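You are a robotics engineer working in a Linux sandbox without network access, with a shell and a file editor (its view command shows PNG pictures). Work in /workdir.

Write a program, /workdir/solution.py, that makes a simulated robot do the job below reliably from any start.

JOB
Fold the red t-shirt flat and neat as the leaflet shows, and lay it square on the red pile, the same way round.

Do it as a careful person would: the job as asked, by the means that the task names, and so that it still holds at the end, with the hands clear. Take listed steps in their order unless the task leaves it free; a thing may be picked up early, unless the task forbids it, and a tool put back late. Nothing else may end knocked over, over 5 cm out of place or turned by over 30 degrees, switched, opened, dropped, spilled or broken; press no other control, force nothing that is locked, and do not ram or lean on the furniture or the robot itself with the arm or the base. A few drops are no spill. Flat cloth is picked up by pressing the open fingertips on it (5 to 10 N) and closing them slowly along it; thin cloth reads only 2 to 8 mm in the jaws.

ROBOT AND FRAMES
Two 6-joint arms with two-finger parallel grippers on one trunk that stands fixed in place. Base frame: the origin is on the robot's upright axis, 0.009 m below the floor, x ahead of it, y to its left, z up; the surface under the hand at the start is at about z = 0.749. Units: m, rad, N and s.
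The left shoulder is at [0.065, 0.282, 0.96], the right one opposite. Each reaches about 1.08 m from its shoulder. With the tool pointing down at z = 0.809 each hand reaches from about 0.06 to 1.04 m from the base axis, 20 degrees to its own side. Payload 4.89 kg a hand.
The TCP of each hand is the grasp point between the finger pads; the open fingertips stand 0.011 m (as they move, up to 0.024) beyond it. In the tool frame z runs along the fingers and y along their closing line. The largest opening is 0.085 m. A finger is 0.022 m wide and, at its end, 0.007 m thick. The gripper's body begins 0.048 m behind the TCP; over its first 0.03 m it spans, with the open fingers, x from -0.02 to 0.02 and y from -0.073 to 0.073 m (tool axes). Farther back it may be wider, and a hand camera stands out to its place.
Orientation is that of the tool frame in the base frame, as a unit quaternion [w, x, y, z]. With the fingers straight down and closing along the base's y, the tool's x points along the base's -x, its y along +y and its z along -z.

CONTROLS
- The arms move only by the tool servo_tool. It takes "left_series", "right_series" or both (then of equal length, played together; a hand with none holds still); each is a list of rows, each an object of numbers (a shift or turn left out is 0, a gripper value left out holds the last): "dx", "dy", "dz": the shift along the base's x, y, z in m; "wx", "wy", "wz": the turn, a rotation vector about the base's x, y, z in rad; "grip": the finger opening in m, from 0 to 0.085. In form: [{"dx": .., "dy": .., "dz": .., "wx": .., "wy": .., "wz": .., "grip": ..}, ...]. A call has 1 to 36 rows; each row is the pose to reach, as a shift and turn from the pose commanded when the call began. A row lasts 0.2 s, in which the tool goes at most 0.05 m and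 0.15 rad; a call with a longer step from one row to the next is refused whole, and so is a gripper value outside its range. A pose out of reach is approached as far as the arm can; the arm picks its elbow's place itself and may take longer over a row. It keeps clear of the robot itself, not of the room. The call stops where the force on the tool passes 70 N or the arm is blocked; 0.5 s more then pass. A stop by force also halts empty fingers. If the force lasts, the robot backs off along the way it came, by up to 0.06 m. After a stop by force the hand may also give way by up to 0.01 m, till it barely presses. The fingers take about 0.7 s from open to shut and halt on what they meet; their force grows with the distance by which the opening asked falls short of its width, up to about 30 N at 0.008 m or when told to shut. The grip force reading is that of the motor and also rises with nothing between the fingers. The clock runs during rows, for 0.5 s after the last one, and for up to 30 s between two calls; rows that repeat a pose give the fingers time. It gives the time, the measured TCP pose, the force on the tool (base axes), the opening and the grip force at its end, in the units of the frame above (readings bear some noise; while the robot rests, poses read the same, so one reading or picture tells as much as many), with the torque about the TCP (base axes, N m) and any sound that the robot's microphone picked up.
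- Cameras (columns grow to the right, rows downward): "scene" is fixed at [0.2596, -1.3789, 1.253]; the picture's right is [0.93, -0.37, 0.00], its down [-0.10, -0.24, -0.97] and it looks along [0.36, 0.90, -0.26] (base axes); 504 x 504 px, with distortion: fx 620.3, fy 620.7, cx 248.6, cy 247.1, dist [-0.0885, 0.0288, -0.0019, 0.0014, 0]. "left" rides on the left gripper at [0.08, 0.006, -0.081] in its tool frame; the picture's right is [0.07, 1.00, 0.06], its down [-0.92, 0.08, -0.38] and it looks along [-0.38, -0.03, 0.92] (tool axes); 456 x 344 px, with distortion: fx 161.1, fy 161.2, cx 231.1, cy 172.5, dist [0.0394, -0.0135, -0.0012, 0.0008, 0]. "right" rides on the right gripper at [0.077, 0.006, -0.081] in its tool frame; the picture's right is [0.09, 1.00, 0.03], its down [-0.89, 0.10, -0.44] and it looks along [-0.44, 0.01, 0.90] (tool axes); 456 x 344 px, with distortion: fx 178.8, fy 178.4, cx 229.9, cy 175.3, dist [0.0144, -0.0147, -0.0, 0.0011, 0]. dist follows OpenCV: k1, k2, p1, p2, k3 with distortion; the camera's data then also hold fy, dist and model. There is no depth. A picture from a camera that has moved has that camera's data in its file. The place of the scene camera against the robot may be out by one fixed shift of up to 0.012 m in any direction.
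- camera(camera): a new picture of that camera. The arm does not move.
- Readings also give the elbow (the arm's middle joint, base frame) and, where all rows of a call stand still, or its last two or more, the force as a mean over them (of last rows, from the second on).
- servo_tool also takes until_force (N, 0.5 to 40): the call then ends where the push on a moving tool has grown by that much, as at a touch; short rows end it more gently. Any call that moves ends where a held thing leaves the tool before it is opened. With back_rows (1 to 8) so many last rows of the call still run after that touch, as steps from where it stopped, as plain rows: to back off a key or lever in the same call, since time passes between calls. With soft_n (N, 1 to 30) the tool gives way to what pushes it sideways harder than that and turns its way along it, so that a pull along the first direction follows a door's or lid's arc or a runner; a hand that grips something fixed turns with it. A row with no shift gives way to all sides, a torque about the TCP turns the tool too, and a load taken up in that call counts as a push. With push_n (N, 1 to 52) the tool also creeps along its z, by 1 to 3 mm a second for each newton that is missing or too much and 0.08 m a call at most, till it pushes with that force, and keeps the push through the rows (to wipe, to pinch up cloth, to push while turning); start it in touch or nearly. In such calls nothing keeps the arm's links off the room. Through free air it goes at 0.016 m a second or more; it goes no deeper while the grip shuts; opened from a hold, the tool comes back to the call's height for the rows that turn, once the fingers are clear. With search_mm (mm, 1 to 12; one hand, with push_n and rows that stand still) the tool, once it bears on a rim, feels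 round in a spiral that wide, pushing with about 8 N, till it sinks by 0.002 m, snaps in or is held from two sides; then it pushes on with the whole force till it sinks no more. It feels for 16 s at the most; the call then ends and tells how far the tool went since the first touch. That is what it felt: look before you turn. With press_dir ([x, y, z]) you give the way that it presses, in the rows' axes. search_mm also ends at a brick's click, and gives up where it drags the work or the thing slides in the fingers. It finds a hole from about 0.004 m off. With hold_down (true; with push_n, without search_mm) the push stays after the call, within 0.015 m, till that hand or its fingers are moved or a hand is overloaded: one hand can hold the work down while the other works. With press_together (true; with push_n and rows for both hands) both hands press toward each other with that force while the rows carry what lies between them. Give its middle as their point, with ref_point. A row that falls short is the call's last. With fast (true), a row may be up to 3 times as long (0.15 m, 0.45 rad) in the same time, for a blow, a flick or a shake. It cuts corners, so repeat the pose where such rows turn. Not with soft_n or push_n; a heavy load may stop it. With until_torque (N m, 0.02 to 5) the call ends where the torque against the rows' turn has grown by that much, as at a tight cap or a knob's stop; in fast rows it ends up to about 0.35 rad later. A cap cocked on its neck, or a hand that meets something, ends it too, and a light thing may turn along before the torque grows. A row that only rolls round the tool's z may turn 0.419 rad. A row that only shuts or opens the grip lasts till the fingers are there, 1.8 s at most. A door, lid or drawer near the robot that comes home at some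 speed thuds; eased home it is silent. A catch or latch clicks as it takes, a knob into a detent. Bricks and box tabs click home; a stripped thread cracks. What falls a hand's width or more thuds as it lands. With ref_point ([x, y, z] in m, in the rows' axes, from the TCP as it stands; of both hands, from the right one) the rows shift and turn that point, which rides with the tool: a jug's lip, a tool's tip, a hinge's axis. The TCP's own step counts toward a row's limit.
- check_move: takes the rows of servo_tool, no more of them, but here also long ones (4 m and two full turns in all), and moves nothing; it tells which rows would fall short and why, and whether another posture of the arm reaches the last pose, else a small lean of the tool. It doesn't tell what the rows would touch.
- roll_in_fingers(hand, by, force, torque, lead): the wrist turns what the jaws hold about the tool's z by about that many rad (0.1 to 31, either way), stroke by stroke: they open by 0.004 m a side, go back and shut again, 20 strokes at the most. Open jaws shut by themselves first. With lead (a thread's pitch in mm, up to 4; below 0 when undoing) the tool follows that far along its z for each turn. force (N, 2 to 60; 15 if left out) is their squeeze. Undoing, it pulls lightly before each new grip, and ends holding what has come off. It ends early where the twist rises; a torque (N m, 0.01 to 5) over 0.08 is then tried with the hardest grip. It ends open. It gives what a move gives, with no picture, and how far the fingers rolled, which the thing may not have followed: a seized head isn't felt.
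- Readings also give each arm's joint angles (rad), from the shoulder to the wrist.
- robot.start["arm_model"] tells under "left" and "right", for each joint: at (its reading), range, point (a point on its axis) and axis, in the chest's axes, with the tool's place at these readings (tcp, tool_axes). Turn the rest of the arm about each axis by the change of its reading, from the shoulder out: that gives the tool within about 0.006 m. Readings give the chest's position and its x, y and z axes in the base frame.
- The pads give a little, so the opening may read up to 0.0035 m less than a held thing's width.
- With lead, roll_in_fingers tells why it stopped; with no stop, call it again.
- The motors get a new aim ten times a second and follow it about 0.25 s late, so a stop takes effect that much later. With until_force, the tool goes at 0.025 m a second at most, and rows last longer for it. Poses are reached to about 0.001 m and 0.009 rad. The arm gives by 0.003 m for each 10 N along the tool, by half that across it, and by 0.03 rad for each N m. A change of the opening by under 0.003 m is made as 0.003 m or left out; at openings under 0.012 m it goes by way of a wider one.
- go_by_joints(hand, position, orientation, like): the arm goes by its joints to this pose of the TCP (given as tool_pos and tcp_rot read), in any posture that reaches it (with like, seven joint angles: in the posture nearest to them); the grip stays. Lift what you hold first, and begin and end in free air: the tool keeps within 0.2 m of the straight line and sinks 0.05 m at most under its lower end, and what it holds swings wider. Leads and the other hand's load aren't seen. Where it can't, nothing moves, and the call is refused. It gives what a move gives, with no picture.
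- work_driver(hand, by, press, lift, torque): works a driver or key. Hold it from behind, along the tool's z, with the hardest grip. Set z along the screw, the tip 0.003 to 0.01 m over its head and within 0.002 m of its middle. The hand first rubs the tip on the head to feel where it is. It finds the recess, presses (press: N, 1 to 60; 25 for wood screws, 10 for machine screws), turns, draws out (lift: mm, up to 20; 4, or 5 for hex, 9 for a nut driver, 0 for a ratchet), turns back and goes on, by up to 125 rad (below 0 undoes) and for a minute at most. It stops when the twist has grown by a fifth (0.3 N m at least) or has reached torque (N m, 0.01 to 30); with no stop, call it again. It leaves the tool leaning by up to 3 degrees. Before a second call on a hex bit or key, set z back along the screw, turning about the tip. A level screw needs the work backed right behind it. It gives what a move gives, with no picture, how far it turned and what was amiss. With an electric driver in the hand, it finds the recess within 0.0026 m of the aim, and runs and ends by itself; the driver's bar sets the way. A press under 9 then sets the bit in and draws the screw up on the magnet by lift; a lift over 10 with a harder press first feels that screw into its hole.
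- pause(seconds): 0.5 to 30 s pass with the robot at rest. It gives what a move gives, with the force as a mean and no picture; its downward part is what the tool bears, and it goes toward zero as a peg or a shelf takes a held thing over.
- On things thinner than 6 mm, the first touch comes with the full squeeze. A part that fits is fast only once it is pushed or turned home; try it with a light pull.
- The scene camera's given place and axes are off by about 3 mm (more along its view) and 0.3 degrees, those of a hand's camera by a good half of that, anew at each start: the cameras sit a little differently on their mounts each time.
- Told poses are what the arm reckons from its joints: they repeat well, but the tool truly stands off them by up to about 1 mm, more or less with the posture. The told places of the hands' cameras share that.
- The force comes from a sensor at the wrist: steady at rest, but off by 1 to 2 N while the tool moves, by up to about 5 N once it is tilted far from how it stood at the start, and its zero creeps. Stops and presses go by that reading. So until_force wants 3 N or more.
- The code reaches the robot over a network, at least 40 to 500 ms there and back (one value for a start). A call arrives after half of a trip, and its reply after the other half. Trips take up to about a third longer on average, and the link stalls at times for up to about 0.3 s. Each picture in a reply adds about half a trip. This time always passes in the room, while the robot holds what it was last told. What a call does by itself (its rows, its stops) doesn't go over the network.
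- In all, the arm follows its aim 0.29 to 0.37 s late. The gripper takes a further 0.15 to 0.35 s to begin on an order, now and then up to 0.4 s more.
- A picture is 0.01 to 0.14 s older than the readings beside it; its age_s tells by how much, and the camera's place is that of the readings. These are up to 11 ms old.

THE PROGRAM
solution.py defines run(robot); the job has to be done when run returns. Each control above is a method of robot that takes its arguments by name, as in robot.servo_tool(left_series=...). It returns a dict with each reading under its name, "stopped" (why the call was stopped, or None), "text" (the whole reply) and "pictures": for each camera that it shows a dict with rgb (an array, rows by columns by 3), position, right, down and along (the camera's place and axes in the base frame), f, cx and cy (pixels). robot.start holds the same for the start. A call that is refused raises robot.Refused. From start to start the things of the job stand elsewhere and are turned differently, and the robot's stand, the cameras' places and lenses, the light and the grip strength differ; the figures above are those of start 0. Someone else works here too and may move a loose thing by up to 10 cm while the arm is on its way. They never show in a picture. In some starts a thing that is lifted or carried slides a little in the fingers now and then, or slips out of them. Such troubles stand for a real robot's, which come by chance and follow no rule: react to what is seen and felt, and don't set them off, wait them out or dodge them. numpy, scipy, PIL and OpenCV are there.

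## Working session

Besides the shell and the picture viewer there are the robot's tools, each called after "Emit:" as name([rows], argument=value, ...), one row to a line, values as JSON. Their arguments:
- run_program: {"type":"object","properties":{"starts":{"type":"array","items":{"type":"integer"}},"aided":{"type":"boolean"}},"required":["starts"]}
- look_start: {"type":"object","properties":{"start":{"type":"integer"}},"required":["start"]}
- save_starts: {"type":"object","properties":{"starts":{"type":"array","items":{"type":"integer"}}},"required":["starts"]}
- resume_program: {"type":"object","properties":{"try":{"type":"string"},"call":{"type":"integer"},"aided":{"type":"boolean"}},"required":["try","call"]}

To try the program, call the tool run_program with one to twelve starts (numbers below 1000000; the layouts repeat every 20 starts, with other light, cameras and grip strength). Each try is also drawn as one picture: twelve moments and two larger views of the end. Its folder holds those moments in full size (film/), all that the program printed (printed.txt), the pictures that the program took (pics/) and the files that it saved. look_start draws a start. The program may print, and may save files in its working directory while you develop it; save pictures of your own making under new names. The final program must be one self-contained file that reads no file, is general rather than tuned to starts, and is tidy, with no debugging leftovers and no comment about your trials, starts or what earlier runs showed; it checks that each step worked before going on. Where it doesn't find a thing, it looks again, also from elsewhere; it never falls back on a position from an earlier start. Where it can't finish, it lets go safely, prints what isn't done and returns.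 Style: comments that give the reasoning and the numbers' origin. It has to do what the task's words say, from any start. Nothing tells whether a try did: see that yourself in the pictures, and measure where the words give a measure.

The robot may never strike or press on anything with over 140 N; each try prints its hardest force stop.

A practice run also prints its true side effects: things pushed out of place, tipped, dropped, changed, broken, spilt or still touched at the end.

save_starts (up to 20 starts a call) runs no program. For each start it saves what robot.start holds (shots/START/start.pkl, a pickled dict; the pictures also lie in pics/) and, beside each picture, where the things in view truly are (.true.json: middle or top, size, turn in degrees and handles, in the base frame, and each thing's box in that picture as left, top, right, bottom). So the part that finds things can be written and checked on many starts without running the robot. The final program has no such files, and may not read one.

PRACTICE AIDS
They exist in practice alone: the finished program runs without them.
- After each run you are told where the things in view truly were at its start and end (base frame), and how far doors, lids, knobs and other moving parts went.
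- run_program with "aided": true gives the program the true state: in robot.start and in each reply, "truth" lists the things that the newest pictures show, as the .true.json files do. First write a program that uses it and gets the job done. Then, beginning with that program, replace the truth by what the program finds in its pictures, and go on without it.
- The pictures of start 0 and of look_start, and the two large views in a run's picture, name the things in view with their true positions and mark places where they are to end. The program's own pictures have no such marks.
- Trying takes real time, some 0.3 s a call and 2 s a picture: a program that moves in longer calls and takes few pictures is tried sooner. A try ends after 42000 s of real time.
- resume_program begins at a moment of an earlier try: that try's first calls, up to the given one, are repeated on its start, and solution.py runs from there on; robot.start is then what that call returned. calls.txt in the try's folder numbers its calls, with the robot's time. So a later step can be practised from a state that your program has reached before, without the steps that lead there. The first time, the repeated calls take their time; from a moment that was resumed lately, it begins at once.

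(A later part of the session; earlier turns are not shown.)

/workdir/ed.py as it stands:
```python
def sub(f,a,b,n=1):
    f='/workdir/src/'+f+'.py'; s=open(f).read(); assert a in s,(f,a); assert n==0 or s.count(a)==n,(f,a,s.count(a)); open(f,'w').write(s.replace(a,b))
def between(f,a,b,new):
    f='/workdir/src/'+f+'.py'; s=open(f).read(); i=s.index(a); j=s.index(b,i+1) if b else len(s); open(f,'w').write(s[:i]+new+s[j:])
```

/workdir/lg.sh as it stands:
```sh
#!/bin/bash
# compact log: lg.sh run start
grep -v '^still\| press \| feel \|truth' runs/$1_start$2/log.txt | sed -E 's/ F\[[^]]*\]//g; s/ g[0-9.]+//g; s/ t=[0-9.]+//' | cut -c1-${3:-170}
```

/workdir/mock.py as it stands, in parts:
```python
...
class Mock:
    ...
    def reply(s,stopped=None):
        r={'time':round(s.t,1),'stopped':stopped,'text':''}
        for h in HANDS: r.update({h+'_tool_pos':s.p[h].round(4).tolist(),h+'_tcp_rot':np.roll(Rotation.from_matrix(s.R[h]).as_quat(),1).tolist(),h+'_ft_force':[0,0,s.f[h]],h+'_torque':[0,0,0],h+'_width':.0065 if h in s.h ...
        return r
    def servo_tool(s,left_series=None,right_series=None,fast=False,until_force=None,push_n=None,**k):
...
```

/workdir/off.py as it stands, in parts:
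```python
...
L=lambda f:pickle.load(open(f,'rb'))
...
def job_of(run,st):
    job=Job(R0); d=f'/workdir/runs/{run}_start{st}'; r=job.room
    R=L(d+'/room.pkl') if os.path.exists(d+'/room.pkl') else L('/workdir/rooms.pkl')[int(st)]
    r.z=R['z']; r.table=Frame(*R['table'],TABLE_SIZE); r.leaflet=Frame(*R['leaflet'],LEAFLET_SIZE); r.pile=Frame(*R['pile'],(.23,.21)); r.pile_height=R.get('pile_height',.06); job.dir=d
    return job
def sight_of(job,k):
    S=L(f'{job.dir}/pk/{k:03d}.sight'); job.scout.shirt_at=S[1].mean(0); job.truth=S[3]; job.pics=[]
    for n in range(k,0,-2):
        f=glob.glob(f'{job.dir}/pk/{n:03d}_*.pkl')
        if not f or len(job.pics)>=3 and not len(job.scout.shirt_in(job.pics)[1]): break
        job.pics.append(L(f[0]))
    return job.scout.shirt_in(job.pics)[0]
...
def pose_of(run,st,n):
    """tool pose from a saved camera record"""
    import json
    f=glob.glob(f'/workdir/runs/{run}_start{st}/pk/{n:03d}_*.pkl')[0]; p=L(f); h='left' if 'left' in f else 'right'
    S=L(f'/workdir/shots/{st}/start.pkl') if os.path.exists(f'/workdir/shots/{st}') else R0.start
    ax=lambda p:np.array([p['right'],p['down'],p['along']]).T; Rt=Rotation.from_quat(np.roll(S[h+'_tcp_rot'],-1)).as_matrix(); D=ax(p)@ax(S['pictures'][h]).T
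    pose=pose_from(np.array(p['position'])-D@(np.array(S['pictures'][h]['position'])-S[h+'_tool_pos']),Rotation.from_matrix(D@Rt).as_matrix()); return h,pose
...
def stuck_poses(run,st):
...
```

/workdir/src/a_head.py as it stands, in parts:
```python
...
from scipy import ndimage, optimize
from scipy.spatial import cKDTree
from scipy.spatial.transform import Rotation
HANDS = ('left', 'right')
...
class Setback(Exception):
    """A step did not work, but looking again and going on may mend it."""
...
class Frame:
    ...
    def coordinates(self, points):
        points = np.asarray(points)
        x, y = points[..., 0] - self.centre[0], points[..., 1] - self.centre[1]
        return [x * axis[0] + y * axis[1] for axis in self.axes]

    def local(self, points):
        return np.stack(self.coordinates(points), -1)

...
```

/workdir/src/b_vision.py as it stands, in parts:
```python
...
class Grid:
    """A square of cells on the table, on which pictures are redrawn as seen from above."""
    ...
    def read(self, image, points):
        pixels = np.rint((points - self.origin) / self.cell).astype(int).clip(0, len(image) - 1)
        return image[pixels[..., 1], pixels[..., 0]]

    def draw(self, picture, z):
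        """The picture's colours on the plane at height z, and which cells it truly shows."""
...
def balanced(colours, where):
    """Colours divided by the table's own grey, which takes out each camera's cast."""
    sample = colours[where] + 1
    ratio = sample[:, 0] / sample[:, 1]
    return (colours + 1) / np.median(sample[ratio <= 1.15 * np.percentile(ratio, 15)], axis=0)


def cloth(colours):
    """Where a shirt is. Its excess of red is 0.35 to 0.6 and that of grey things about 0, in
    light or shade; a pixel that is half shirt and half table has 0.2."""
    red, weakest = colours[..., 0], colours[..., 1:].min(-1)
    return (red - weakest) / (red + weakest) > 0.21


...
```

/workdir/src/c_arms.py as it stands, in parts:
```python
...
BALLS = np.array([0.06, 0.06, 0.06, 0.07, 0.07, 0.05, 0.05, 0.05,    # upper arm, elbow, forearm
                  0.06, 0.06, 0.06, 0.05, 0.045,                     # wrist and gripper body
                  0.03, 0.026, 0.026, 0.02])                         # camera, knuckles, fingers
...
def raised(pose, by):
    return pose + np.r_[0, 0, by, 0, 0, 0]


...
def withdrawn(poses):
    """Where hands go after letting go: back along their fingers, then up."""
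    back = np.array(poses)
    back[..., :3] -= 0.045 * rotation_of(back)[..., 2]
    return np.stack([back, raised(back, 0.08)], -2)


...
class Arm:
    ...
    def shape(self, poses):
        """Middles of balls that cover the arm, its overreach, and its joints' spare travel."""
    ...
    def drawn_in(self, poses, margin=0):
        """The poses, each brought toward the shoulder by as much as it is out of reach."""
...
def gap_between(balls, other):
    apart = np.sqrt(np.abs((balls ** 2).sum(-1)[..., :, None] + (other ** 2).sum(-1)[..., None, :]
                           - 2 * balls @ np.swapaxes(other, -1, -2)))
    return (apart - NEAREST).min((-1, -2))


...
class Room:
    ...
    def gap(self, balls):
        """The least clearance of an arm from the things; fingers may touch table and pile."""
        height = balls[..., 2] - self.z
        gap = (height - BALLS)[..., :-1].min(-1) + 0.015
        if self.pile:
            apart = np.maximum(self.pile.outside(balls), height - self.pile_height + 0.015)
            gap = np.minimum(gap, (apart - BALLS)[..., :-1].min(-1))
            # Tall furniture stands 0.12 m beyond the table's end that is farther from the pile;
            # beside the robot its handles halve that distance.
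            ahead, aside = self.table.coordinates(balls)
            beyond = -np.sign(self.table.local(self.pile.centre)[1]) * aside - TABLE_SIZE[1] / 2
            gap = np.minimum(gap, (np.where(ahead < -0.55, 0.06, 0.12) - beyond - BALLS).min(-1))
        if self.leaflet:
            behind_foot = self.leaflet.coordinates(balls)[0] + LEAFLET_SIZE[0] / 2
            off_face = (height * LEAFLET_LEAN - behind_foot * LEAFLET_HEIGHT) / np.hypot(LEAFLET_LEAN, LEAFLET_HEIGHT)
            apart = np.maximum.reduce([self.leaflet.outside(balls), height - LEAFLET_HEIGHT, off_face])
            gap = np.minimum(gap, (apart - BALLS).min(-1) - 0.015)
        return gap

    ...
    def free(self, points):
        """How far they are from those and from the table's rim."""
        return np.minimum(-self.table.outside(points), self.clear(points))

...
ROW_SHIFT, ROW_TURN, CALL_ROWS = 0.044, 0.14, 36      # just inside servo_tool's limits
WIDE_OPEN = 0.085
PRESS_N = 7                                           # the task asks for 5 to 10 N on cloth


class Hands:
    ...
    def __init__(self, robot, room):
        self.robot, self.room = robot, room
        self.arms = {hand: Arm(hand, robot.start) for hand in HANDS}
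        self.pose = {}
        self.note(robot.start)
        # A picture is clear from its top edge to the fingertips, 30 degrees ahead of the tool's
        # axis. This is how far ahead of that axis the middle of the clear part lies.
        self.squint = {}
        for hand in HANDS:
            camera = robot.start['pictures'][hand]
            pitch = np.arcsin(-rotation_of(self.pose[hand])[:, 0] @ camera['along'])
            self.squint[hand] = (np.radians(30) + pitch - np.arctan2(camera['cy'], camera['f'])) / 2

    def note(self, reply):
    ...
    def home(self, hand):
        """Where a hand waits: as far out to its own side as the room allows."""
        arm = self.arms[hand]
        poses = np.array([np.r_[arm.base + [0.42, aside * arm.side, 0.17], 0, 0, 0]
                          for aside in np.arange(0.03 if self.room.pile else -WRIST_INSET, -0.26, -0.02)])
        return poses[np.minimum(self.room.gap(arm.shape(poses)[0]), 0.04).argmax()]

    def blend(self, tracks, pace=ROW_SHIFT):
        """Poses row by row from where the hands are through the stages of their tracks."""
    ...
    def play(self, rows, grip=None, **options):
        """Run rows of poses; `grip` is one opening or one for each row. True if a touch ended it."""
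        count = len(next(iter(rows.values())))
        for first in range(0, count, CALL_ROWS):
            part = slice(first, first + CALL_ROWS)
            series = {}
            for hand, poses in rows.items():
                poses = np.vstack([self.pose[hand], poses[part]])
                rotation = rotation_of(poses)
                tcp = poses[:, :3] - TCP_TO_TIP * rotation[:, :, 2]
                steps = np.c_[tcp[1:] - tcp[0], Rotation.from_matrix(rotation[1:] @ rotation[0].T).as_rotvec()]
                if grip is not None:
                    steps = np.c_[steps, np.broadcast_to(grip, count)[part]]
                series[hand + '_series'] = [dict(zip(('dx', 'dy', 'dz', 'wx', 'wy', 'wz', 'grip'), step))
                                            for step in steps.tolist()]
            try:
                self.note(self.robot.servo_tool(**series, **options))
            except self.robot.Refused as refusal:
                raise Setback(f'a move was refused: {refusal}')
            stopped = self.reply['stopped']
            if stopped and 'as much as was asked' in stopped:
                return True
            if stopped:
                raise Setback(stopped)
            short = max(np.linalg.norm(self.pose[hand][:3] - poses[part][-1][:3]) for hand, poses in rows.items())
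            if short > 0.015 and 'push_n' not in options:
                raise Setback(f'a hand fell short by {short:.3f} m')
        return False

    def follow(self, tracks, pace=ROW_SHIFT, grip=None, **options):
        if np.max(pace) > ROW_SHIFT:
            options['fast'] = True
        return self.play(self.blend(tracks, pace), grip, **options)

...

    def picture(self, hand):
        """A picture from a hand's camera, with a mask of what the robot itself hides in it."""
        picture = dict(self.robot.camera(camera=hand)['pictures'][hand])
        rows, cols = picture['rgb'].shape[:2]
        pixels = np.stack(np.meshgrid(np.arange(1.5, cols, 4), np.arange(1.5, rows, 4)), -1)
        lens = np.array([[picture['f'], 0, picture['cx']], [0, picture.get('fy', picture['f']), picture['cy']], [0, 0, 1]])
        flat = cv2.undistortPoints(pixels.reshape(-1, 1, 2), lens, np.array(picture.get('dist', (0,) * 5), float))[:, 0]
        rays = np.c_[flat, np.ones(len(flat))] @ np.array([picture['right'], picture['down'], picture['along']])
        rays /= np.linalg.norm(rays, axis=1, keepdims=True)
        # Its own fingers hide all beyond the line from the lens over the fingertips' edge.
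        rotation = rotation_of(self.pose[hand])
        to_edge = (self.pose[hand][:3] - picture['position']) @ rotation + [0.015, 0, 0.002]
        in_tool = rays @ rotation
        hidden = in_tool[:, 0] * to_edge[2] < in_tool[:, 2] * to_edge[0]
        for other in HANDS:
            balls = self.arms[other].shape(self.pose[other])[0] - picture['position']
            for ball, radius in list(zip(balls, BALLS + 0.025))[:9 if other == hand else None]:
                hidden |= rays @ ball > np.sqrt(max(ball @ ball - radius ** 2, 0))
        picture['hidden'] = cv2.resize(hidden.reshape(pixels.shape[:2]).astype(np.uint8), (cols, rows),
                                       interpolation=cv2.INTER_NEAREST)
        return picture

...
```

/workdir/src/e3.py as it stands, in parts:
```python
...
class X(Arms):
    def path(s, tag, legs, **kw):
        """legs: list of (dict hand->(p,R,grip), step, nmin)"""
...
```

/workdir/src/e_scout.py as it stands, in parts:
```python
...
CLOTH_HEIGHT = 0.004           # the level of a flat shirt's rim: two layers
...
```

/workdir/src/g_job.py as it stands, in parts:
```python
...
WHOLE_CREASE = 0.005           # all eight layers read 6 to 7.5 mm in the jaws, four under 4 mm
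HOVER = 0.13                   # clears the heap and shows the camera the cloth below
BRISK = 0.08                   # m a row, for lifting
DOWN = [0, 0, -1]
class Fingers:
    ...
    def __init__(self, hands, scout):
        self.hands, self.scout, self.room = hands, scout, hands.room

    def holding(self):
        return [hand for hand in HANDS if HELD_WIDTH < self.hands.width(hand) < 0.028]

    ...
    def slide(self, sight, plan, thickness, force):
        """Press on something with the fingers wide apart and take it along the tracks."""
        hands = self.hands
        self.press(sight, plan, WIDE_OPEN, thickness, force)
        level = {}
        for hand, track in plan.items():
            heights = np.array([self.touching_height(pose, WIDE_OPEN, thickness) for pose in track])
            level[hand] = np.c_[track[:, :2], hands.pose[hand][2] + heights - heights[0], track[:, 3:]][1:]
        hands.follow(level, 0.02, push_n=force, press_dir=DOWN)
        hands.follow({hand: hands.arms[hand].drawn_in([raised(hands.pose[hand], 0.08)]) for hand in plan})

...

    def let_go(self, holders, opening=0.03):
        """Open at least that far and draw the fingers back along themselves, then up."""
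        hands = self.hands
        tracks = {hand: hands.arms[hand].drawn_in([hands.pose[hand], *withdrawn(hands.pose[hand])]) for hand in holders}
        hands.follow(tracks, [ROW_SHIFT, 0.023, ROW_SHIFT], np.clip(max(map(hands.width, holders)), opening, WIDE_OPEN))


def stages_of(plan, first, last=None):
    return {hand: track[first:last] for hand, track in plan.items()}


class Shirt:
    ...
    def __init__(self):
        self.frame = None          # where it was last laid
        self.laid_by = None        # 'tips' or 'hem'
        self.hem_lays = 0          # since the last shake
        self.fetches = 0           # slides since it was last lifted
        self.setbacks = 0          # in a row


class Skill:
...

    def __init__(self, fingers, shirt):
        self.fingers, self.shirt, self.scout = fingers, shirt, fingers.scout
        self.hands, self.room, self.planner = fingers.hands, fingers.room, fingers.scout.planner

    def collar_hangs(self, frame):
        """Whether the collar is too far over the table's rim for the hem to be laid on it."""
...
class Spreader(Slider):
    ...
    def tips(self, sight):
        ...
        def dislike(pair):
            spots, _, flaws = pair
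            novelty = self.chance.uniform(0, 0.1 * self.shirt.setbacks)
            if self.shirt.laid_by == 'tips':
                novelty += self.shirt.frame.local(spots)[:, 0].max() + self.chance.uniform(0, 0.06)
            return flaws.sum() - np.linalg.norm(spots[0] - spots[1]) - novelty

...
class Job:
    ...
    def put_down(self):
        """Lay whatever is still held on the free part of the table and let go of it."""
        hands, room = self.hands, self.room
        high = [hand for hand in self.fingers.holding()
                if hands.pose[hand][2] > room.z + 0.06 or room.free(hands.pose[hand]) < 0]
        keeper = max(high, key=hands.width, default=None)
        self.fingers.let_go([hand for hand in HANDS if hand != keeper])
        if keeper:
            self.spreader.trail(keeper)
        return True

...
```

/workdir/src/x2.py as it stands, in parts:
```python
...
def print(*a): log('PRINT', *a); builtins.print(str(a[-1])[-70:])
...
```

```bash
cd /workdir && cat > e.py <<'EOF'
from ed import *
between('c_arms','    def follow(self, tracks','    def picture(self, hand)','''    def eased(self, rows):
        """The rows, cut finer where one arm follows close upon the other. The robot keeps each
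        arm off where the other truly is, and that lags its aim by nearly two rows."""
        count = len(next(iter(rows.values())))
        poses = {hand: np.vstack([self.pose[hand], rows.get(hand, [self.pose[hand]] * count)]) for hand in HANDS}
        left, right = (self.arms[hand].shape(poses[hand])[0] for hand in HANDS)
        late = np.maximum(np.arange(count) - 1, 0)
        gap = np.minimum(gap_between(left[1:], right[late]), gap_between(left[late], right[1:]))
        closing = gap < np.minimum(gap_between(left[1:], right[1:]) - 0.01, 0.015)
        parts = np.where(ndimage.binary_dilation(closing, iterations=2), 4, 1)
        times = np.cumsum(np.repeat(1 / parts, parts))
        return {hand: interp1d(range(count + 1), poses[hand], axis=0)(times) for hand in rows}

    def follow(self, tracks, pace=ROW_SHIFT, grip=None, **options):
        if np.max(pace) > ROW_SHIFT:
            options['fast'] = True
        return self.play(self.eased(self.blend(tracks, pace)), grip, **options)

    def clearance(self, rows):
        """The gap in each row of poses, for the arms against each other and the things."""
        shapes = [self.arms[hand].shape(rows.get(hand, self.pose[hand])) for hand in HANDS]
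        left, right = (np.minimum(self.room.gap(balls), spare + 0.02) for balls, _, spare in shapes)
        return np.minimum(gap_between(shapes[0][0], shapes[1][0]), np.minimum(left, right))

    def within_reach(self, rows):
        return {hand: self.arms[hand].drawn_in(poses) for hand, poses in rows.items()}

    def plain_ways(self, hand, goal):
        """A hand's ways to a goal: up to one of two heights, across early, late, evenly or by its home, and down."""
        for height in (HOVER, 0.34):
            leave, arrive = (raised(pose, max(0, self.room.z + height - pose[2])) for pose in (self.pose[hand], goal))
            for middle in ((leave + arrive) / 2, arrive, leave, self.home(hand)):
                yield self.pose[hand], leave, middle, arrive, goal

    def way_to(self, goals):
        """Tracks to both hands' goals. The best of the plain ways is bent at random for as long as
        it is tight, and the more the oftener the arms have just been held up."""
        ways = np.array(list(itertools.product(*(self.plain_ways(hand, goals[hand]) for hand in HANDS))))
        wanted = 0.03 + 0.015 * min(self.stalls, 3)
        shares = (1 - np.cos(np.linspace(0, np.pi, 15)))[:, None] / 2
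        for attempt in range(30):
            legs = np.diff(ways, axis=2)
            passed = ways[:, :, :-1, None] + legs[:, :, :, None] * shares
            gaps = self.clearance(self.within_reach(dict(zip(HANDS, passed.swapaxes(0, 1))))).clip(max=wanted)
            length = np.maximum(np.linalg.norm(legs[..., :3], axis=-1), np.linalg.norm(legs[..., 3:], axis=-1) / 3)
            best = np.argmax(gaps.min((1, 2)) + gaps.mean((1, 2)) - 0.005 * length.max(1).sum(1))
            way, gaps = ways[best], gaps[best].ravel()
            if gaps.min() > min(gaps[0], gaps[-1], 0.02) - 0.001 and attempt >= 5 * self.stalls:
                break
            ways = np.repeat([way], 48, 0)
            bends = self.chance.normal(size=(47, 2, 3, 6)) * (self.chance.random((47, 2, 3, 1)) < 0.4)
            ways[1:, :, 1:4] += bends * [0.03, 0.03, 0.03, 0.15, 0.15, 0.15]
            ways[:, :, 1:4, 2] = ways[:, :, 1:4, 2].clip(self.room.z + HOVER)
        if gaps.min() < min(gaps[0], 0) - 0.01:
            raise Setback('no clear way for the hands')
        return dict(zip(HANDS, way[:, 1:]))

    def go(self, goals, grip=None, then=None):
        """Bring empty hands to poses through free air. A hand with no goal makes way, also for
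        the tracks `then` that are to follow."""
        goals = dict(goals)
        for hand in HANDS:
            if hand not in goals:
                other, = goals
                ahead = self.blend({other: np.vstack([goals[other], *(then or {}).values()])})[other]
                crowded = gap_between(self.arms[other].shape(ahead)[0], self.arms[hand].shape(self.pose[hand])[0])
                goals[hand] = self.home(hand) if crowded.min() < 0.08 else self.pose[hand]
        self.play(self.eased(self.within_reach(self.blend(self.way_to(goals), 0.04))), grip)

''')
sub('a_head','from scipy.spatial import cKDTree','from scipy.interpolate import interp1d\nfrom scipy.spatial import cKDTree')
sub('c_arms','''        self.pose = {}
        self.note(robot.start)''','''        self.pose = {}
        self.stalls = 0            # moves in a row that were held up
        self.chance = np.random.default_rng(0)
        self.note(robot.start)''')
sub('c_arms','''            try:
                self.note(self.robot.servo_tool(**series, **options))
            except self.robot.Refused as refusal:
                raise Setback(f'a move was refused: {refusal}')
            stopped = self.reply['stopped']
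            if stopped and 'as much as was asked' in stopped:
                return True
            if stopped:
                raise Setback(stopped)
            short = max(np.linalg.norm(self.pose[hand][:3] - poses[part][-1][:3]) for hand, poses in rows.items())
            if short > 0.015 and 'push_n' not in options:
                raise Setback(f'a hand fell short by {short:.3f} m')
        return False
''','''            try:
                self.note(self.robot.servo_tool(**series, **options))
                trouble = self.reply['stopped']
            except self.robot.Refused as refusal:
                trouble = f'a move was refused: {refusal}'
            if trouble and 'as much as was asked' in trouble:
                return True
            short = max(np.linalg.norm(self.pose[hand][:3] - poses[part][-1][:3]) for hand, poses in rows.items())
            if trouble or short > 0.015 and 'push_n' not in options:
                self.stalls += 1
                raise Setback(trouble or f'a hand fell short by {short:.3f} m')
        return False
''')
sub('c_arms','''self.way_to(goals), 0.04))), grip)
''','''self.way_to(goals), 0.04))), grip)
        self.stalls = 0
''')
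sub('c_arms','''self.stalls = 0            # moves in a row that were held up''','''self.stalls = 0            # moves that were held up since the hands last came through''')
sub('c_arms','''WIDE_OPEN = 0.085
''','''WIDE_OPEN = 0.085
HOVER = 0.13                                          # clears the heap and shows the camera the cloth below
''')
sub('g_job','''HOVER = 0.13                   # clears the heap and shows the camera the cloth below
''','')
between('g_job','    def let_go(self, holders','\n\ndef stages_of','''    def let_go(self, holders, opening=0.03):
        """Open at least that far and draw the fingers back along themselves, then up, as far as there is room."""
        hands = self.hands
        tracks = hands.within_reach({hand: [hands.pose[hand], *withdrawn(hands.pose[hand])] for hand in holders})
        rows = hands.blend(tracks, [ROW_SHIFT, 0.023, ROW_SHIFT])
        gaps = hands.clearance(rows)
        roomy = np.minimum.accumulate(gaps) > min(gaps[0], 0) - 0.005
        hands.play(hands.eased({hand: poses[roomy] for hand, poses in rows.items()}),
                   np.clip(max(map(hands.width, holders)), opening, WIDE_OPEN))
''')
sub('g_job','''        self.fingers.let_go([hand for hand in HANDS if hand != keeper])
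''','''        engaged = [hand for hand in HANDS if hand != keeper
                   and (hand in self.fingers.holding() or hands.pose[hand][2] < room.z + 0.03)]
        if engaged:
            with contextlib.suppress(Setback):      # once open, they get away with the next move
                self.fingers.let_go(engaged)
''')
sub('g_job','''hands.follow({hand: hands.arms[hand].drawn_in([raised(hands.pose[hand], 0.08)]) for hand in plan})''','''hands.follow(hands.within_reach({hand: [raised(hands.pose[hand], 0.08)] for hand in plan}))''')
sub('g_job','''    def __init__(self, fingers, shirt):
        super().__init__(fingers, shirt)
        self.chance = np.random.default_rng(0)

''','')
sub('g_job','self.chance.uniform','self.hands.chance.uniform',2)
EOF
python3 e.py; grep -n "clearance(" src/*.py | cut -c1-140
cat > t9.py <<'EOF'
from off import *
import time
for run,st in (('040',39),('040',419),('040',7)):
    job=job_of(run,st); h=job.hands
    SP=stuck_poses(run,st)
    for k in (0,1,len(SP)-1):
      for stalls in (0,2):
        h.pose={a:b.copy() for a,b in SP[k].items()}
        for hand in HANDS:
            poses = h.pose[hand] + np.outer((0, 1, -1), (0, 0, 0, 2 * np.pi, 0, 0)); h.pose[hand] = poses[h.arms[hand].shape(poses)[2].argmax()]
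        h.stalls=stalls; t=time.time()
        try: w=h.way_to({a:h.home(a) for a in HANDS})
        except Setback as e: print(st,k,e); continue
        rows=h.within_reach(h.blend(w,.04)); r2=h.eased(rows)
        print(st,k,stalls,round(time.time()-t,2),len(rows['left']),len(r2['left']),h.clearance({}).round(3),h.clearance(rows)[:14])
EOF
python3 t9.py
```

```text
src/c_arms.py:470:    def clearance(self, rows):
src/c_arms.py:495:            gaps = self.clearance(self.within_reach(dict(zip(HANDS, passed.swapaxes(0, 1))))).clip(max=wanted)
src/g_job.py:85:        gaps = hands.clearance(rows)
src/x5.py:20:                if hands.clearance({}) < 0.0 and len(res) and res[-1][0] == 'stuck': break
39 0 0 0.06 12 12 0.051 [0.051 0.049 0.049 0.049 0.05  0.052 0.055 0.046 0.046 0.046 0.046 0.046]
39 0 2 0.36 17 17 0.051 [0.119 0.13  0.138 0.15  0.146 0.148 0.148 0.077 0.068 0.061 0.057 0.056 0.057 0.062]
39 1 0 0.14 32 47 0.017 [0.023 0.03  0.03  0.045 0.054 0.056 0.049 0.057 0.044 0.035 0.038 0.051 0.074 0.103]
39 1 2 0.35 30 42 0.017 [0.026 0.046 0.076 0.09  0.1   0.108 0.113 0.117 0.121 0.125 0.146 0.148 0.135 0.122]
39 30 0 0.08 32 47 -0.023 [0.028 0.03  0.036 0.081 0.072 0.061 0.06  0.071 0.09  0.114 0.127 0.138 0.146 0.135]
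39 30 2 0.35 34 46 -0.023 [0.036 0.087 0.086 0.069 0.069 0.068 0.07  0.075 0.093 0.117 0.12  0.123 0.126 0.129]
419 0 0 0.05 12 12 0.144 [0.144 0.141 0.139 0.118 0.107 0.097 0.087 0.077 0.068 0.06  0.052 0.052]
419 0 2 0.37 15 15 0.144 [0.144 0.143 0.142 0.141 0.142 0.142 0.142 0.141 0.141 0.14  0.139 0.139 0.109 0.081]
419 1 0 0.14 29 29 0.018 [0.033 0.046 0.059 0.073 0.075 0.059 0.061 0.064 0.067 0.071 0.043 0.047 0.051 0.055]
419 1 2 0.36 32 32 0.018 [0.032 0.044 0.056 0.06  0.06  0.064 0.077 0.08  0.089 0.099 0.112 0.127 0.142 0.145]
419 30 0 0.08 22 22 0.004 [0.039 0.045 0.046 0.047 0.049 0.051 0.017 0.019 0.022 0.024 0.027 0.03  0.034 0.037]
419 30 2 0.35 21 21 0.004 [0.047 0.078 0.094 0.075 0.121 0.118 0.113 0.085 0.08  0.075 0.071 0.068 0.066 0.064]
7 0 0 0.05 14 14 0.152 [0.152 0.152 0.153 0.153 0.154 0.156 0.157 0.159 0.161 0.163 0.166 0.17  0.17  0.17 ]
7 0 2 0.36 14 14 0.152 [0.152 0.152 0.153 0.153 0.154 0.156 0.157 0.159 0.161 0.163 0.166 0.17  0.17  0.17 ]
7 1 0 0.04 28 40 0.017 [0.03  0.043 0.06  0.069 0.08  0.089 0.101 0.099 0.092 0.097 0.113 0.131 0.15  0.15 ]
7 1 2 0.34 26 26 0.017 [0.065 0.088 0.087 0.082 0.086 0.074 0.062 0.064 0.071 0.082 0.098 0.114 0.115 0.116]
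7 5 0 0.05 28 40 0.019 [0.034 0.047 0.064 0.074 0.083 0.093 0.105 0.103 0.096 0.1   0.116 0.131 0.15  0.15 ]
7 5 2 0.33 26 26 0.019 [0.072 0.062 0.061 0.074 0.083 0.072 0.074 0.078 0.084 0.093 0.103 0.116 0.131 0.147]
```

```bash
cd /workdir && cat > t10.py <<'EOF'
from off import *
job=job_of('040',419); h=job.hands; r=job.room
for k,P in enumerate(stuck_poses('040',419)[1:14]):
    b=h.arms['left'].shape(P['left'])[0]; a,s=r.table.coordinates(b); beyond=-np.sign(r.table.local(r.pile.centre)[1])*s-.6+BALLS; i=beyond.argmax()
    print(k,P['left'],i,beyond[i].round(3),a[i].round(2),b[i,2].round(2),r.gap(b).round(3), beyond[3:11])
print(r.table.centre,np.degrees(r.table.angle))
import json
print([ (t['name'],t.get('centre'),t.get('size'),t.get('yaw')) for t in json.load(open(glob.glob('shots/19/pics/*scene.true.json')[0]))] if os.path.exists('shots/19') else '')
EOF
python3 t10.py; ls runs/040_start419/pics | grep scene.png | head -5
```

```text
0 [ 0.771  0.227  0.886 -0.306  0.013 -1.019] 8 0.102 -0.45 1.06 0.018 [-0.12   0.006  0.013  0.039  0.066  0.102 -0.025  0.006]
1 [ 0.769  0.254  0.904 -0.306  0.014 -1.019] 8 0.125 -0.46 1.08 -0.005 [-0.111  0.013  0.024  0.054  0.084  0.125 -0.     0.033]
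2 [ 0.764  0.241  0.906 -0.313 -0.004 -1.023] 8 0.115 -0.46 1.08 0.005 [-0.117  0.009  0.018  0.047  0.076  0.115 -0.011  0.021]
3 [ 0.76   0.241  0.913 -0.314 -0.016 -1.025] 8 0.115 -0.46 1.09 0.005 [-0.118  0.008  0.017  0.046  0.076  0.115 -0.011  0.021]
4 [ 0.758  0.253  0.92  -0.314 -0.014 -1.025] 8 0.124 -0.46 1.1 -0.004 [-0.114  0.01   0.021  0.052  0.083  0.124 -0.001  0.032]
5 [ 0.754  0.252  0.92  -0.321 -0.031 -1.027] 8 0.124 -0.46 1.1 -0.004 [-0.115  0.01   0.021  0.052  0.083  0.124 -0.001  0.032]
6 [ 0.75   0.252  0.919 -0.322 -0.046 -1.028] 8 0.124 -0.46 1.1 -0.004 [-0.115  0.01   0.021  0.052  0.083  0.124 -0.     0.032]
7 [ 0.746  0.251  0.918 -0.326 -0.06  -1.028] 8 0.124 -0.46 1.1 -0.004 [-0.115  0.01   0.021  0.052  0.083  0.124 -0.001  0.031]
8 [ 0.743  0.251  0.917 -0.331 -0.073 -1.028] 8 0.124 -0.46 1.1 -0.004 [-0.115  0.01   0.021  0.052  0.083  0.124 -0.001  0.031]
9 [ 0.743  0.251  0.917 -0.331 -0.073 -1.029] 8 0.124 -0.46 1.1 -0.004 [-0.115  0.01   0.021  0.052  0.083  0.124 -0.001  0.031]
10 [ 0.739  0.239  0.917 -0.331 -0.086 -1.03 ] 8 0.114 -0.46 1.1 0.006 [-0.12   0.006  0.015  0.045  0.075  0.114 -0.011  0.019]
11 [ 0.738  0.251  0.923 -0.33  -0.085 -1.031] 8 0.124 -0.46 1.11 -0.004 [-0.116  0.009  0.02   0.051  0.083  0.124 -0.001  0.03 ]
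12 [ 0.734  0.25   0.923 -0.337 -0.1   -1.031] 8 0.124 -0.46 1.11 -0.004 [-0.116  0.009  0.02   0.051  0.082  0.124 -0.001  0.03 ]
[ 1.033 -0.121] -5.500000000000001
000_scene.png
011_scene.png
138_scene.png
142_scene.png
146_scene.pngTraceback (most recent call last):
  File "/workdir/t10.py", line 8, in <module>
    print([ (t['name'],t.get('centre'),t.get('size'),t.get('yaw')) for t in json.load(open(glob.glob('shots/19/pics/*scene.true.json')[0]))] if os.path.exists('shots/19') else '')
             ~^^^^^^^^
TypeError: string indices must be integers, not 'str'
```

```bash
cd /workdir && cat > e.py <<'EOF'
from ed import *
sub('c_arms','''            # Tall furniture stands 0.12 m beyond the table's end that is farther from the pile;
            # beside the robot its handles halve that distance.''','''            # Tall furniture stands a good 0.1 m beyond the table's end that is farther from the pile;
            # beside the robot its handles nearly halve that distance.''')
sub('c_arms','np.where(ahead < -0.55, 0.06, 0.12)','np.where(ahead < -0.55, 0.06, 0.1)')
EOF
python3 e.py; ./lg.sh 040 18 150 | grep -v "^#" | head -70
```

```text
pile 18 [ 0.48  -0.311] -53.1 [0.224 0.208] 0.0606 [([0.48, -0.313, 0.8], -51.0), ([0.475, -0.32, 0.779], -50.0), ([0.482, -0.322, 0.759], -53.0)]
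sight 24 [ 0.913 -0.063] 0.0284
>> shake_out cpu=10
sight 40 [0.881 0.009] 0.0675
>> lay_by_hem cpu=13
sight 55 [ 0.765 -0.082] 0.0693
>> shake_out cpu=18
>> fetch cpu=18
>> bring_within_reach cpu=18
sight 71 [ 0.768 -0.049] 0.1484
>> lay_by_hem cpu=26
>> fetch cpu=32
>> bring_within_reach cpu=32
slide [0. 0.] 0.0 [-0.014  0.04 ] 0.0
sight 85 [ 0.773 -0.028] 0.146
>> shake_out cpu=36
>> fetch cpu=36
>> bring_within_reach cpu=36
slide [0. 0.] 0.0 [ 0.257 -0.652] 48.0
sight 99 [ 0.778 -0.089] 0.1555
>> shake_out cpu=40
>> fetch cpu=40
>> bring_within_reach cpu=40
slide [0. 0.] 0.0 [ 0.055 -0.011] 0.0
sight 113 [ 0.827 -0.096] 0.1561
>> shake_out cpu=42
sight 130 [ 0.797 -0.027] 0.1229
>> lay_by_hem cpu=48
sight 145 [ 0.784 -0.042] 0.1483
fit [0.486 0.527] 0.011 [ 0.769 -0.017] 115.9
fit [0.486 0.367] 0.079 [ 0.702 -0.05 ] 115.9
fit [0.486 0.367] 0.078 [0.839 0.017] 115.0
>> lay_by_hem cpu=51
>> fetch cpu=57
>> bring_within_reach cpu=57
PRINT Trying again: the shirt is no longer where it was seen
>> put_down cpu=63
sight 157 [ 0.783 -0.042] 0.1484
fit [0.486 0.527] 0.01 [ 0.769 -0.017] 115.9
fit [0.486 0.367] 0.079 [ 0.701 -0.05 ] 115.9
fit [0.486 0.367] 0.079 [0.84  0.016] 114.8
>> lay_by_hem cpu=64
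>> fetch cpu=70
>> bring_within_reach cpu=70
PRINT Trying again: the shirt is no longer where it was seen
>> put_down cpu=76
sight 169 [ 0.784 -0.042] 0.1485
fit [0.486 0.527] 0.01 [ 0.769 -0.017] 115.8
fit [0.486 0.367] 0.079 [ 0.702 -0.05 ] 115.9
fit [0.486 0.367] 0.079 [0.84  0.016] 114.9
>> lay_by_hem cpu=77
>> fetch cpu=83
>> bring_within_reach cpu=83
PRINT Trying again: the shirt is no longer where it was seen
>> put_down cpu=90
sight 181 [ 0.783 -0.042] 0.1486
fit [0.486 0.527] 0.011 [ 0.769 -0.017] 115.9
fit [0.486 0.367] 0.079 [ 0.701 -0.05 ] 115.9
fit [0.486 0.367] 0.079 [0.84  0.017] 114.8
>> lay_by_hem cpu=91
>> fetch cpu=97
>> bring_within_reach cpu=97
PRINT Trying again: the shirt is no longer where it was seen
>> put_down cpu=103
sight 193 [ 0.783 -0.042] 0.1485
fit [0.486 0.527] 0.01 [ 0.769 -0.017] 115.9
fit [0.486 0.367] 0.079 [ 0.701 -0.05 ] 115.9
fit [0.486 0.367] 0.079 [0.84  0.017] 114.8
>> lay_by_hem cpu=104
>> fetch cpu=110
```

```bash
cd /workdir && ./lg.sh 040 247 150 | grep -v "^#" | head -70; python3 sights.py 7 0.42 0.003 'runs/040_start18/pk/*.sight'
```

```text
pile 18 [ 0.715 -0.277] -24.6 [0.228 0.21 ] 0.0587 [([0.716, -0.276, 0.793], -23.0), ([0.72, -0.282, 0.772], -22.0), ([0.729, -0.277, 0.751], -25.0)]
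sight 24 [1.046 0.089] 0.0289
>> shake_out cpu=9
>> fetch cpu=9
>> bring_within_reach cpu=9
PRINT Trying again: the shirt is no longer where it was seen
>> put_down cpu=10
sight 36 [1.046 0.089] 0.0288
>> shake_out cpu=12
>> fetch cpu=12
>> bring_within_reach cpu=12
slide [0. 0.] 0.0 [-0.149 -0.014] 0.0
sight 48 [0.922 0.076] 0.0347
>> shake_out cpu=14
>> hang_from_one_hand cpu=16
>> trail cpu=16
sight 62 [0.913 0.142] 0.0601
>> shake_out cpu=18
>> hang_from_one_hand cpu=20
>> trail cpu=20
sight 76 [0.855 0.141] 0.0567
>> shake_out cpu=22
>> hang_from_one_hand cpu=24
>> trail cpu=24
sight 90 [0.846 0.106] 0.0665
>> shake_out cpu=26
>> hang_from_one_hand cpu=28
>> trail cpu=29
sight 104 [0.879 0.158] 0.0657
>> shake_out cpu=31
>> hang_from_one_hand cpu=33
>> trail cpu=33
sight 118 [0.87 0.11] 0.0777
>> shake_out cpu=35
>> hang_from_one_hand cpu=36
>> trail cpu=36
sight 132 [0.892 0.036] 0.0593
>> shake_out cpu=38
>> fetch cpu=38
>> bring_within_reach cpu=38
slide [0. 0.] 0.0 [0.276 0.671] -48.0
sight 147 [0.926 0.047] 0.0617
>> shake_out cpu=40
>> hang_from_one_hand cpu=43
>> trail cpu=43
sight 161 [0.876 0.108] 0.0715
>> shake_out cpu=44
>> hang_from_one_hand cpu=46
>> trail cpu=47
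sight 175 [0.901 0.063] 0.0579
>> shake_out cpu=49
>> fetch cpu=49
>> bring_within_reach cpu=49
PRINT Trying again: the shirt is no longer where it was seen
>> put_down cpu=50
sight 188 [0.9   0.063] 0.0576
>> shake_out cpu=51
>> fetch cpu=51
>> bring_within_reach cpu=51
PRINT Trying again: the shirt is no longer where it was seen
>> put_down cpu=53
sight 201 [0.9   0.063] 0.0579
>> shake_out cpu=54
>> hang_from_one_hand cpu=56
>> trail cpu=56
sight 215 [0.883 0.105] 0.0603
>> shake_out cpu=58
>> hang_from_one_hand cpu=60
>> trail cpu=60
sight 229 [0.864 0.144] 0.0641
```

View /workdir/v/a.png

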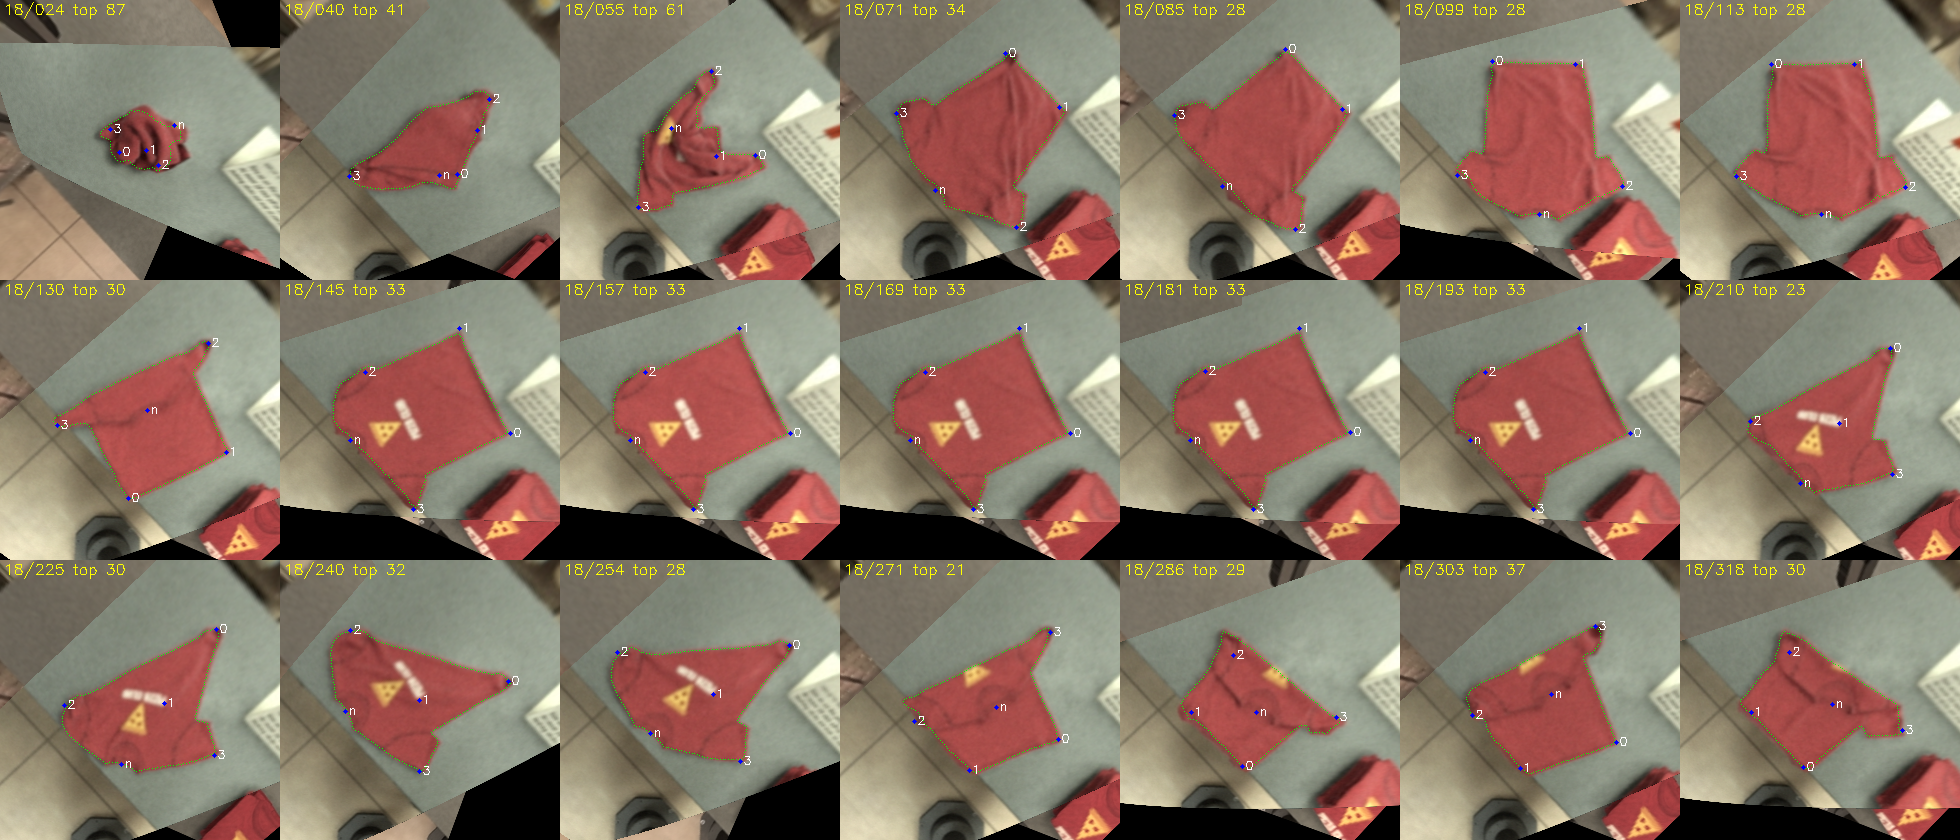

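```bash
cd /workdir && cat > t11.py <<'EOF'
from off import *
ims=[]
for run,st,k in (('040',18,145),('040',247,24),('040',247,175)):
    job=job_of(run,st); s=sight_of(job,k); r=job.room
    for n in range(k+1,k+6):
        f=glob.glob(f'{job.dir}/pk/{n:03d}_*.pkl')
        if not f: continue
        if len([1 for i in ims if i[0]==(st,k)])>=2: break
        p=L(f[0]); h,pose=pose_of(run,st,n); spot=pose[:2]
        grid = Grid(spot, 0.3, 0.002)
        colours, shown = grid.draw(p, r.z + CLOTH_HEIGHT)
        depth = s.grid.read(s.depths, grid.xy)
        bare = shown & (depth < 0) & (r.free(grid.xy) > 0)
        seen = cloth(balanced(colours, bare)) if bare.sum() else shown&False
        far = np.linalg.norm(grid.xy - spot, axis=-1)
        parts=(shown & (depth > 0.005), bare & (np.abs(depth + 0.011) < 0.005))
        inside, beside = (seen[part][np.argsort(far[part])[:400]] for part in parts)
        print(st,n,h,pose,bare.sum(),inside.mean().round(2),beside.mean().round(2))
        im=np.clip(colours,0,255).astype('u1').copy(); im[~shown]//=3
        for part,c in zip(parts,((0,255,0),(0,0,255))):
            if part.any():
                m=part&(far<=np.sort(far[part])[:400][-1]); im[m&~ndimage.binary_erosion(m)]=c
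        im[np.abs(depth)<.0015]=(255,255,255)
        ims.append(((st,k),np.vstack([cv2.resize(p['rgb'],(301,228)),cv2.resize(im,(301,301))])))
cv2.imwrite('v/a.png',np.hstack([i[1] for i in ims])[...,::-1])
EOF
python3 t11.py; sed -n 1,140p src/b_vision.py
```

```text
18 147 left [ 0.733 -0.048  0.883  0.78   0.063 -0.198] 15189 0.61 0.0
247 26 left [ 1.046  0.087  0.877  0.002  0.702 -0.003] 44747 1.0 0.89
247 177 left [ 0.825  0.134  0.877 -0.004  0.003 -0.002] 13897 1.0 0.0
247 178 right [ 0.985 -0.026  0.876  0.786  0.496  0.341] 26526 1.0 0.96

# ---------------------------------------------------------------- pictures

def project(picture, points):
    """Pixel column and row of base-frame points, and whether the picture holds them."""
    axes = np.array([picture['right'], picture['down'], picture['along']], float)
    seen = (points - np.asarray(picture['position'])) @ axes.T
    depth = np.maximum(seen[..., 2], 1e-3)
    x, y = seen[..., 0] / depth, seen[..., 1] / depth
    k1, k2, p1, p2, k3 = picture.get('dist', (0,) * 5)
    r2 = x * x + y * y
    gain = 1 + r2 * (k1 + r2 * (k2 + r2 * k3))
    col = picture['cx'] + picture['f'] * (x * gain + 2 * p1 * x * y + p2 * (r2 + 2 * x * x))
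    row = picture['cy'] + picture.get('fy', picture['f']) * (
        y * gain + p1 * (r2 + 2 * y * y) + 2 * p2 * x * y)
    rows, cols = picture['rgb'].shape[:2]
    # Far off the axis the lens polynomial turns back into the picture.
    steady = 1 + r2 * (3 * k1 + 5 * k2 * r2) > 0.3
    return col, row, steady & (r2 < 5) & (col > 1) & (col < cols - 2) & (row > 1) & (row < rows - 2)


def greyed(picture, rim, z):
    """The picture with a flat thing of this rim painted out."""
    rgb = picture['rgb'].copy()
    pixels = np.transpose(project(picture, np.c_[rim, np.full(len(rim), z)]))
    if pixels[:, 2].any():
        cv2.fillPoly(rgb, [pixels[pixels[:, 2] > 0, :2].round().astype(np.int32)], np.median(rgb, (0, 1)))
    return dict(picture, rgb=rgb)


class Grid:
    """A square of cells on the table, on which pictures are redrawn as seen from above."""

    def __init__(self, centre, half, cell):
        self.origin = np.asarray(centre, float) - half
        self.cell = cell
        steps = np.arange(int(2 * half / cell))
        self.xy = self.place(np.stack(np.meshgrid(steps, steps), -1))

    def place(self, pixels):
        return self.origin + np.asarray(pixels) * self.cell

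    def read(self, image, points):
        pixels = np.rint((points - self.origin) / self.cell).astype(int).clip(0, len(image) - 1)
        return image[pixels[..., 1], pixels[..., 0]]

    def draw(self, picture, z):
        """The picture's colours on the plane at height z, and which cells it truly shows."""
        points = np.dstack([self.xy, np.full(self.xy.shape[:2], z)])
        col, row, shown = project(picture, points)
        col, row = (np.where(shown, m, 0).astype(np.float32) for m in (col, row))
        if 'hidden' in picture:
            shown &= cv2.remap(picture['hidden'], col, row, cv2.INTER_NEAREST) == 0
        return cv2.remap(picture['rgb'].astype(np.float32), col, row, cv2.INTER_LINEAR), shown

    def outline(self, mask):
        """The rim of a blob, anticlockwise, in steps of 2 mm."""
        rims, _ = cv2.findContours(mask.astype(np.uint8), cv2.RETR_EXTERNAL, cv2.CHAIN_APPROX_NONE)
        rim = max(rims, key=cv2.contourArea)
        if cv2.contourArea(rim, oriented=True) < 0:
            rim = rim[::-1]
        return resample(ndimage.gaussian_filter1d(self.place(rim[:, 0]), 1.2, axis=0, mode='wrap'))


RIM_STEP = 0.002


def resample(polygon):
    closed = np.vstack([polygon, polygon[:1]])
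    run = np.r_[0, np.cumsum(np.linalg.norm(np.diff(closed, axis=0), axis=1))]
    at = np.arange(0, run[-1] - RIM_STEP / 2, RIM_STEP)
    return np.stack([np.interp(at, run, closed[:, k]) for k in (0, 1)], 1)


def balanced(colours, where):
    """Colours divided by the table's own grey, which takes out each camera's cast."""
    sample = colours[where] + 1
    ratio = sample[:, 0] / sample[:, 1]
    return (colours + 1) / np.median(sample[ratio <= 1.15 * np.percentile(ratio, 15)], axis=0)


def cloth(colours):
    """Where a shirt is. Its excess of red is 0.35 to 0.6 and that of grey things about 0, in
    light or shade; a pixel that is half shirt and half table has 0.2."""
    red, weakest = colours[..., 0], colours[..., 1:].min(-1)
    return (red - weakest) / (red + weakest) > 0.21


def yellow(colours, on_cloth):
    """Where the pizza print is: its hue lies 15 to 35 degrees from the cloth's toward yellow."""
    red, green, blue = np.moveaxis(colours, -1, 0)
    hue = np.degrees(np.arctan2(np.sqrt(3) * (green - blue), 2 * red - green - blue))
    return ndimage.binary_opening(on_cloth & (hue > np.median(hue[on_cloth]) + 11))


def lettering(colours, on_cloth):
    """Where the white lettering is: nearly as bright as the table, and far brighter than the cloth."""
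    green = colours[..., 1]
    inside = ndimage.binary_erosion(ndimage.binary_fill_holes(on_cloth), iterations=3)
    return ndimage.binary_opening(inside & (green > max(0.8, 1.7 * np.median(green[on_cloth]))))


def cloth_from_above(grid, pictures, z, within):
    """Cells that are cloth in every picture that shows them, how many do, and where any shows print.

    What stands above the plane is drawn in a different place by each picture, so the
    common part is the footprint.
    """
    common = within.copy()
    count = np.zeros(within.shape, int)
    printed = np.zeros((2, *within.shape), bool)
    for picture in pictures:
        colours, shown = grid.draw(picture, z)
        if (shown & within).sum() > 500:
            colours = balanced(colours, shown & within)
            on_cloth = cloth(colours) & shown & within
            common &= ndimage.binary_fill_holes(on_cloth) | ~shown
            count += shown
            if on_cloth.any():
                printed |= [yellow(colours, on_cloth), lettering(colours, on_cloth)]
    return common & (count > 0), count, printed


def blobs(mask, least):
    labels, n = ndimage.label(mask)
    sizes = np.bincount(labels.ravel())
    return [labels == k for k in range(1, n + 1) if sizes[k] >= least]


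def edge_tensor(grid, pictures, z):
    """Strength and direction of edges on the plane z, as a mean over the pictures.

    Edges that truly lie at this height coincide and add up. Each counts as 1 at most, so
    that a faint rim weighs as much as black print.
    """
    total, count = 0, 0
    for picture in pictures:
        colours, shown = grid.draw(picture, z)
        shown = ndimage.binary_erosion(shown, iterations=4)
        level = cv2.GaussianBlur(np.log(colours + 10), (0, 0), 1.0)
```

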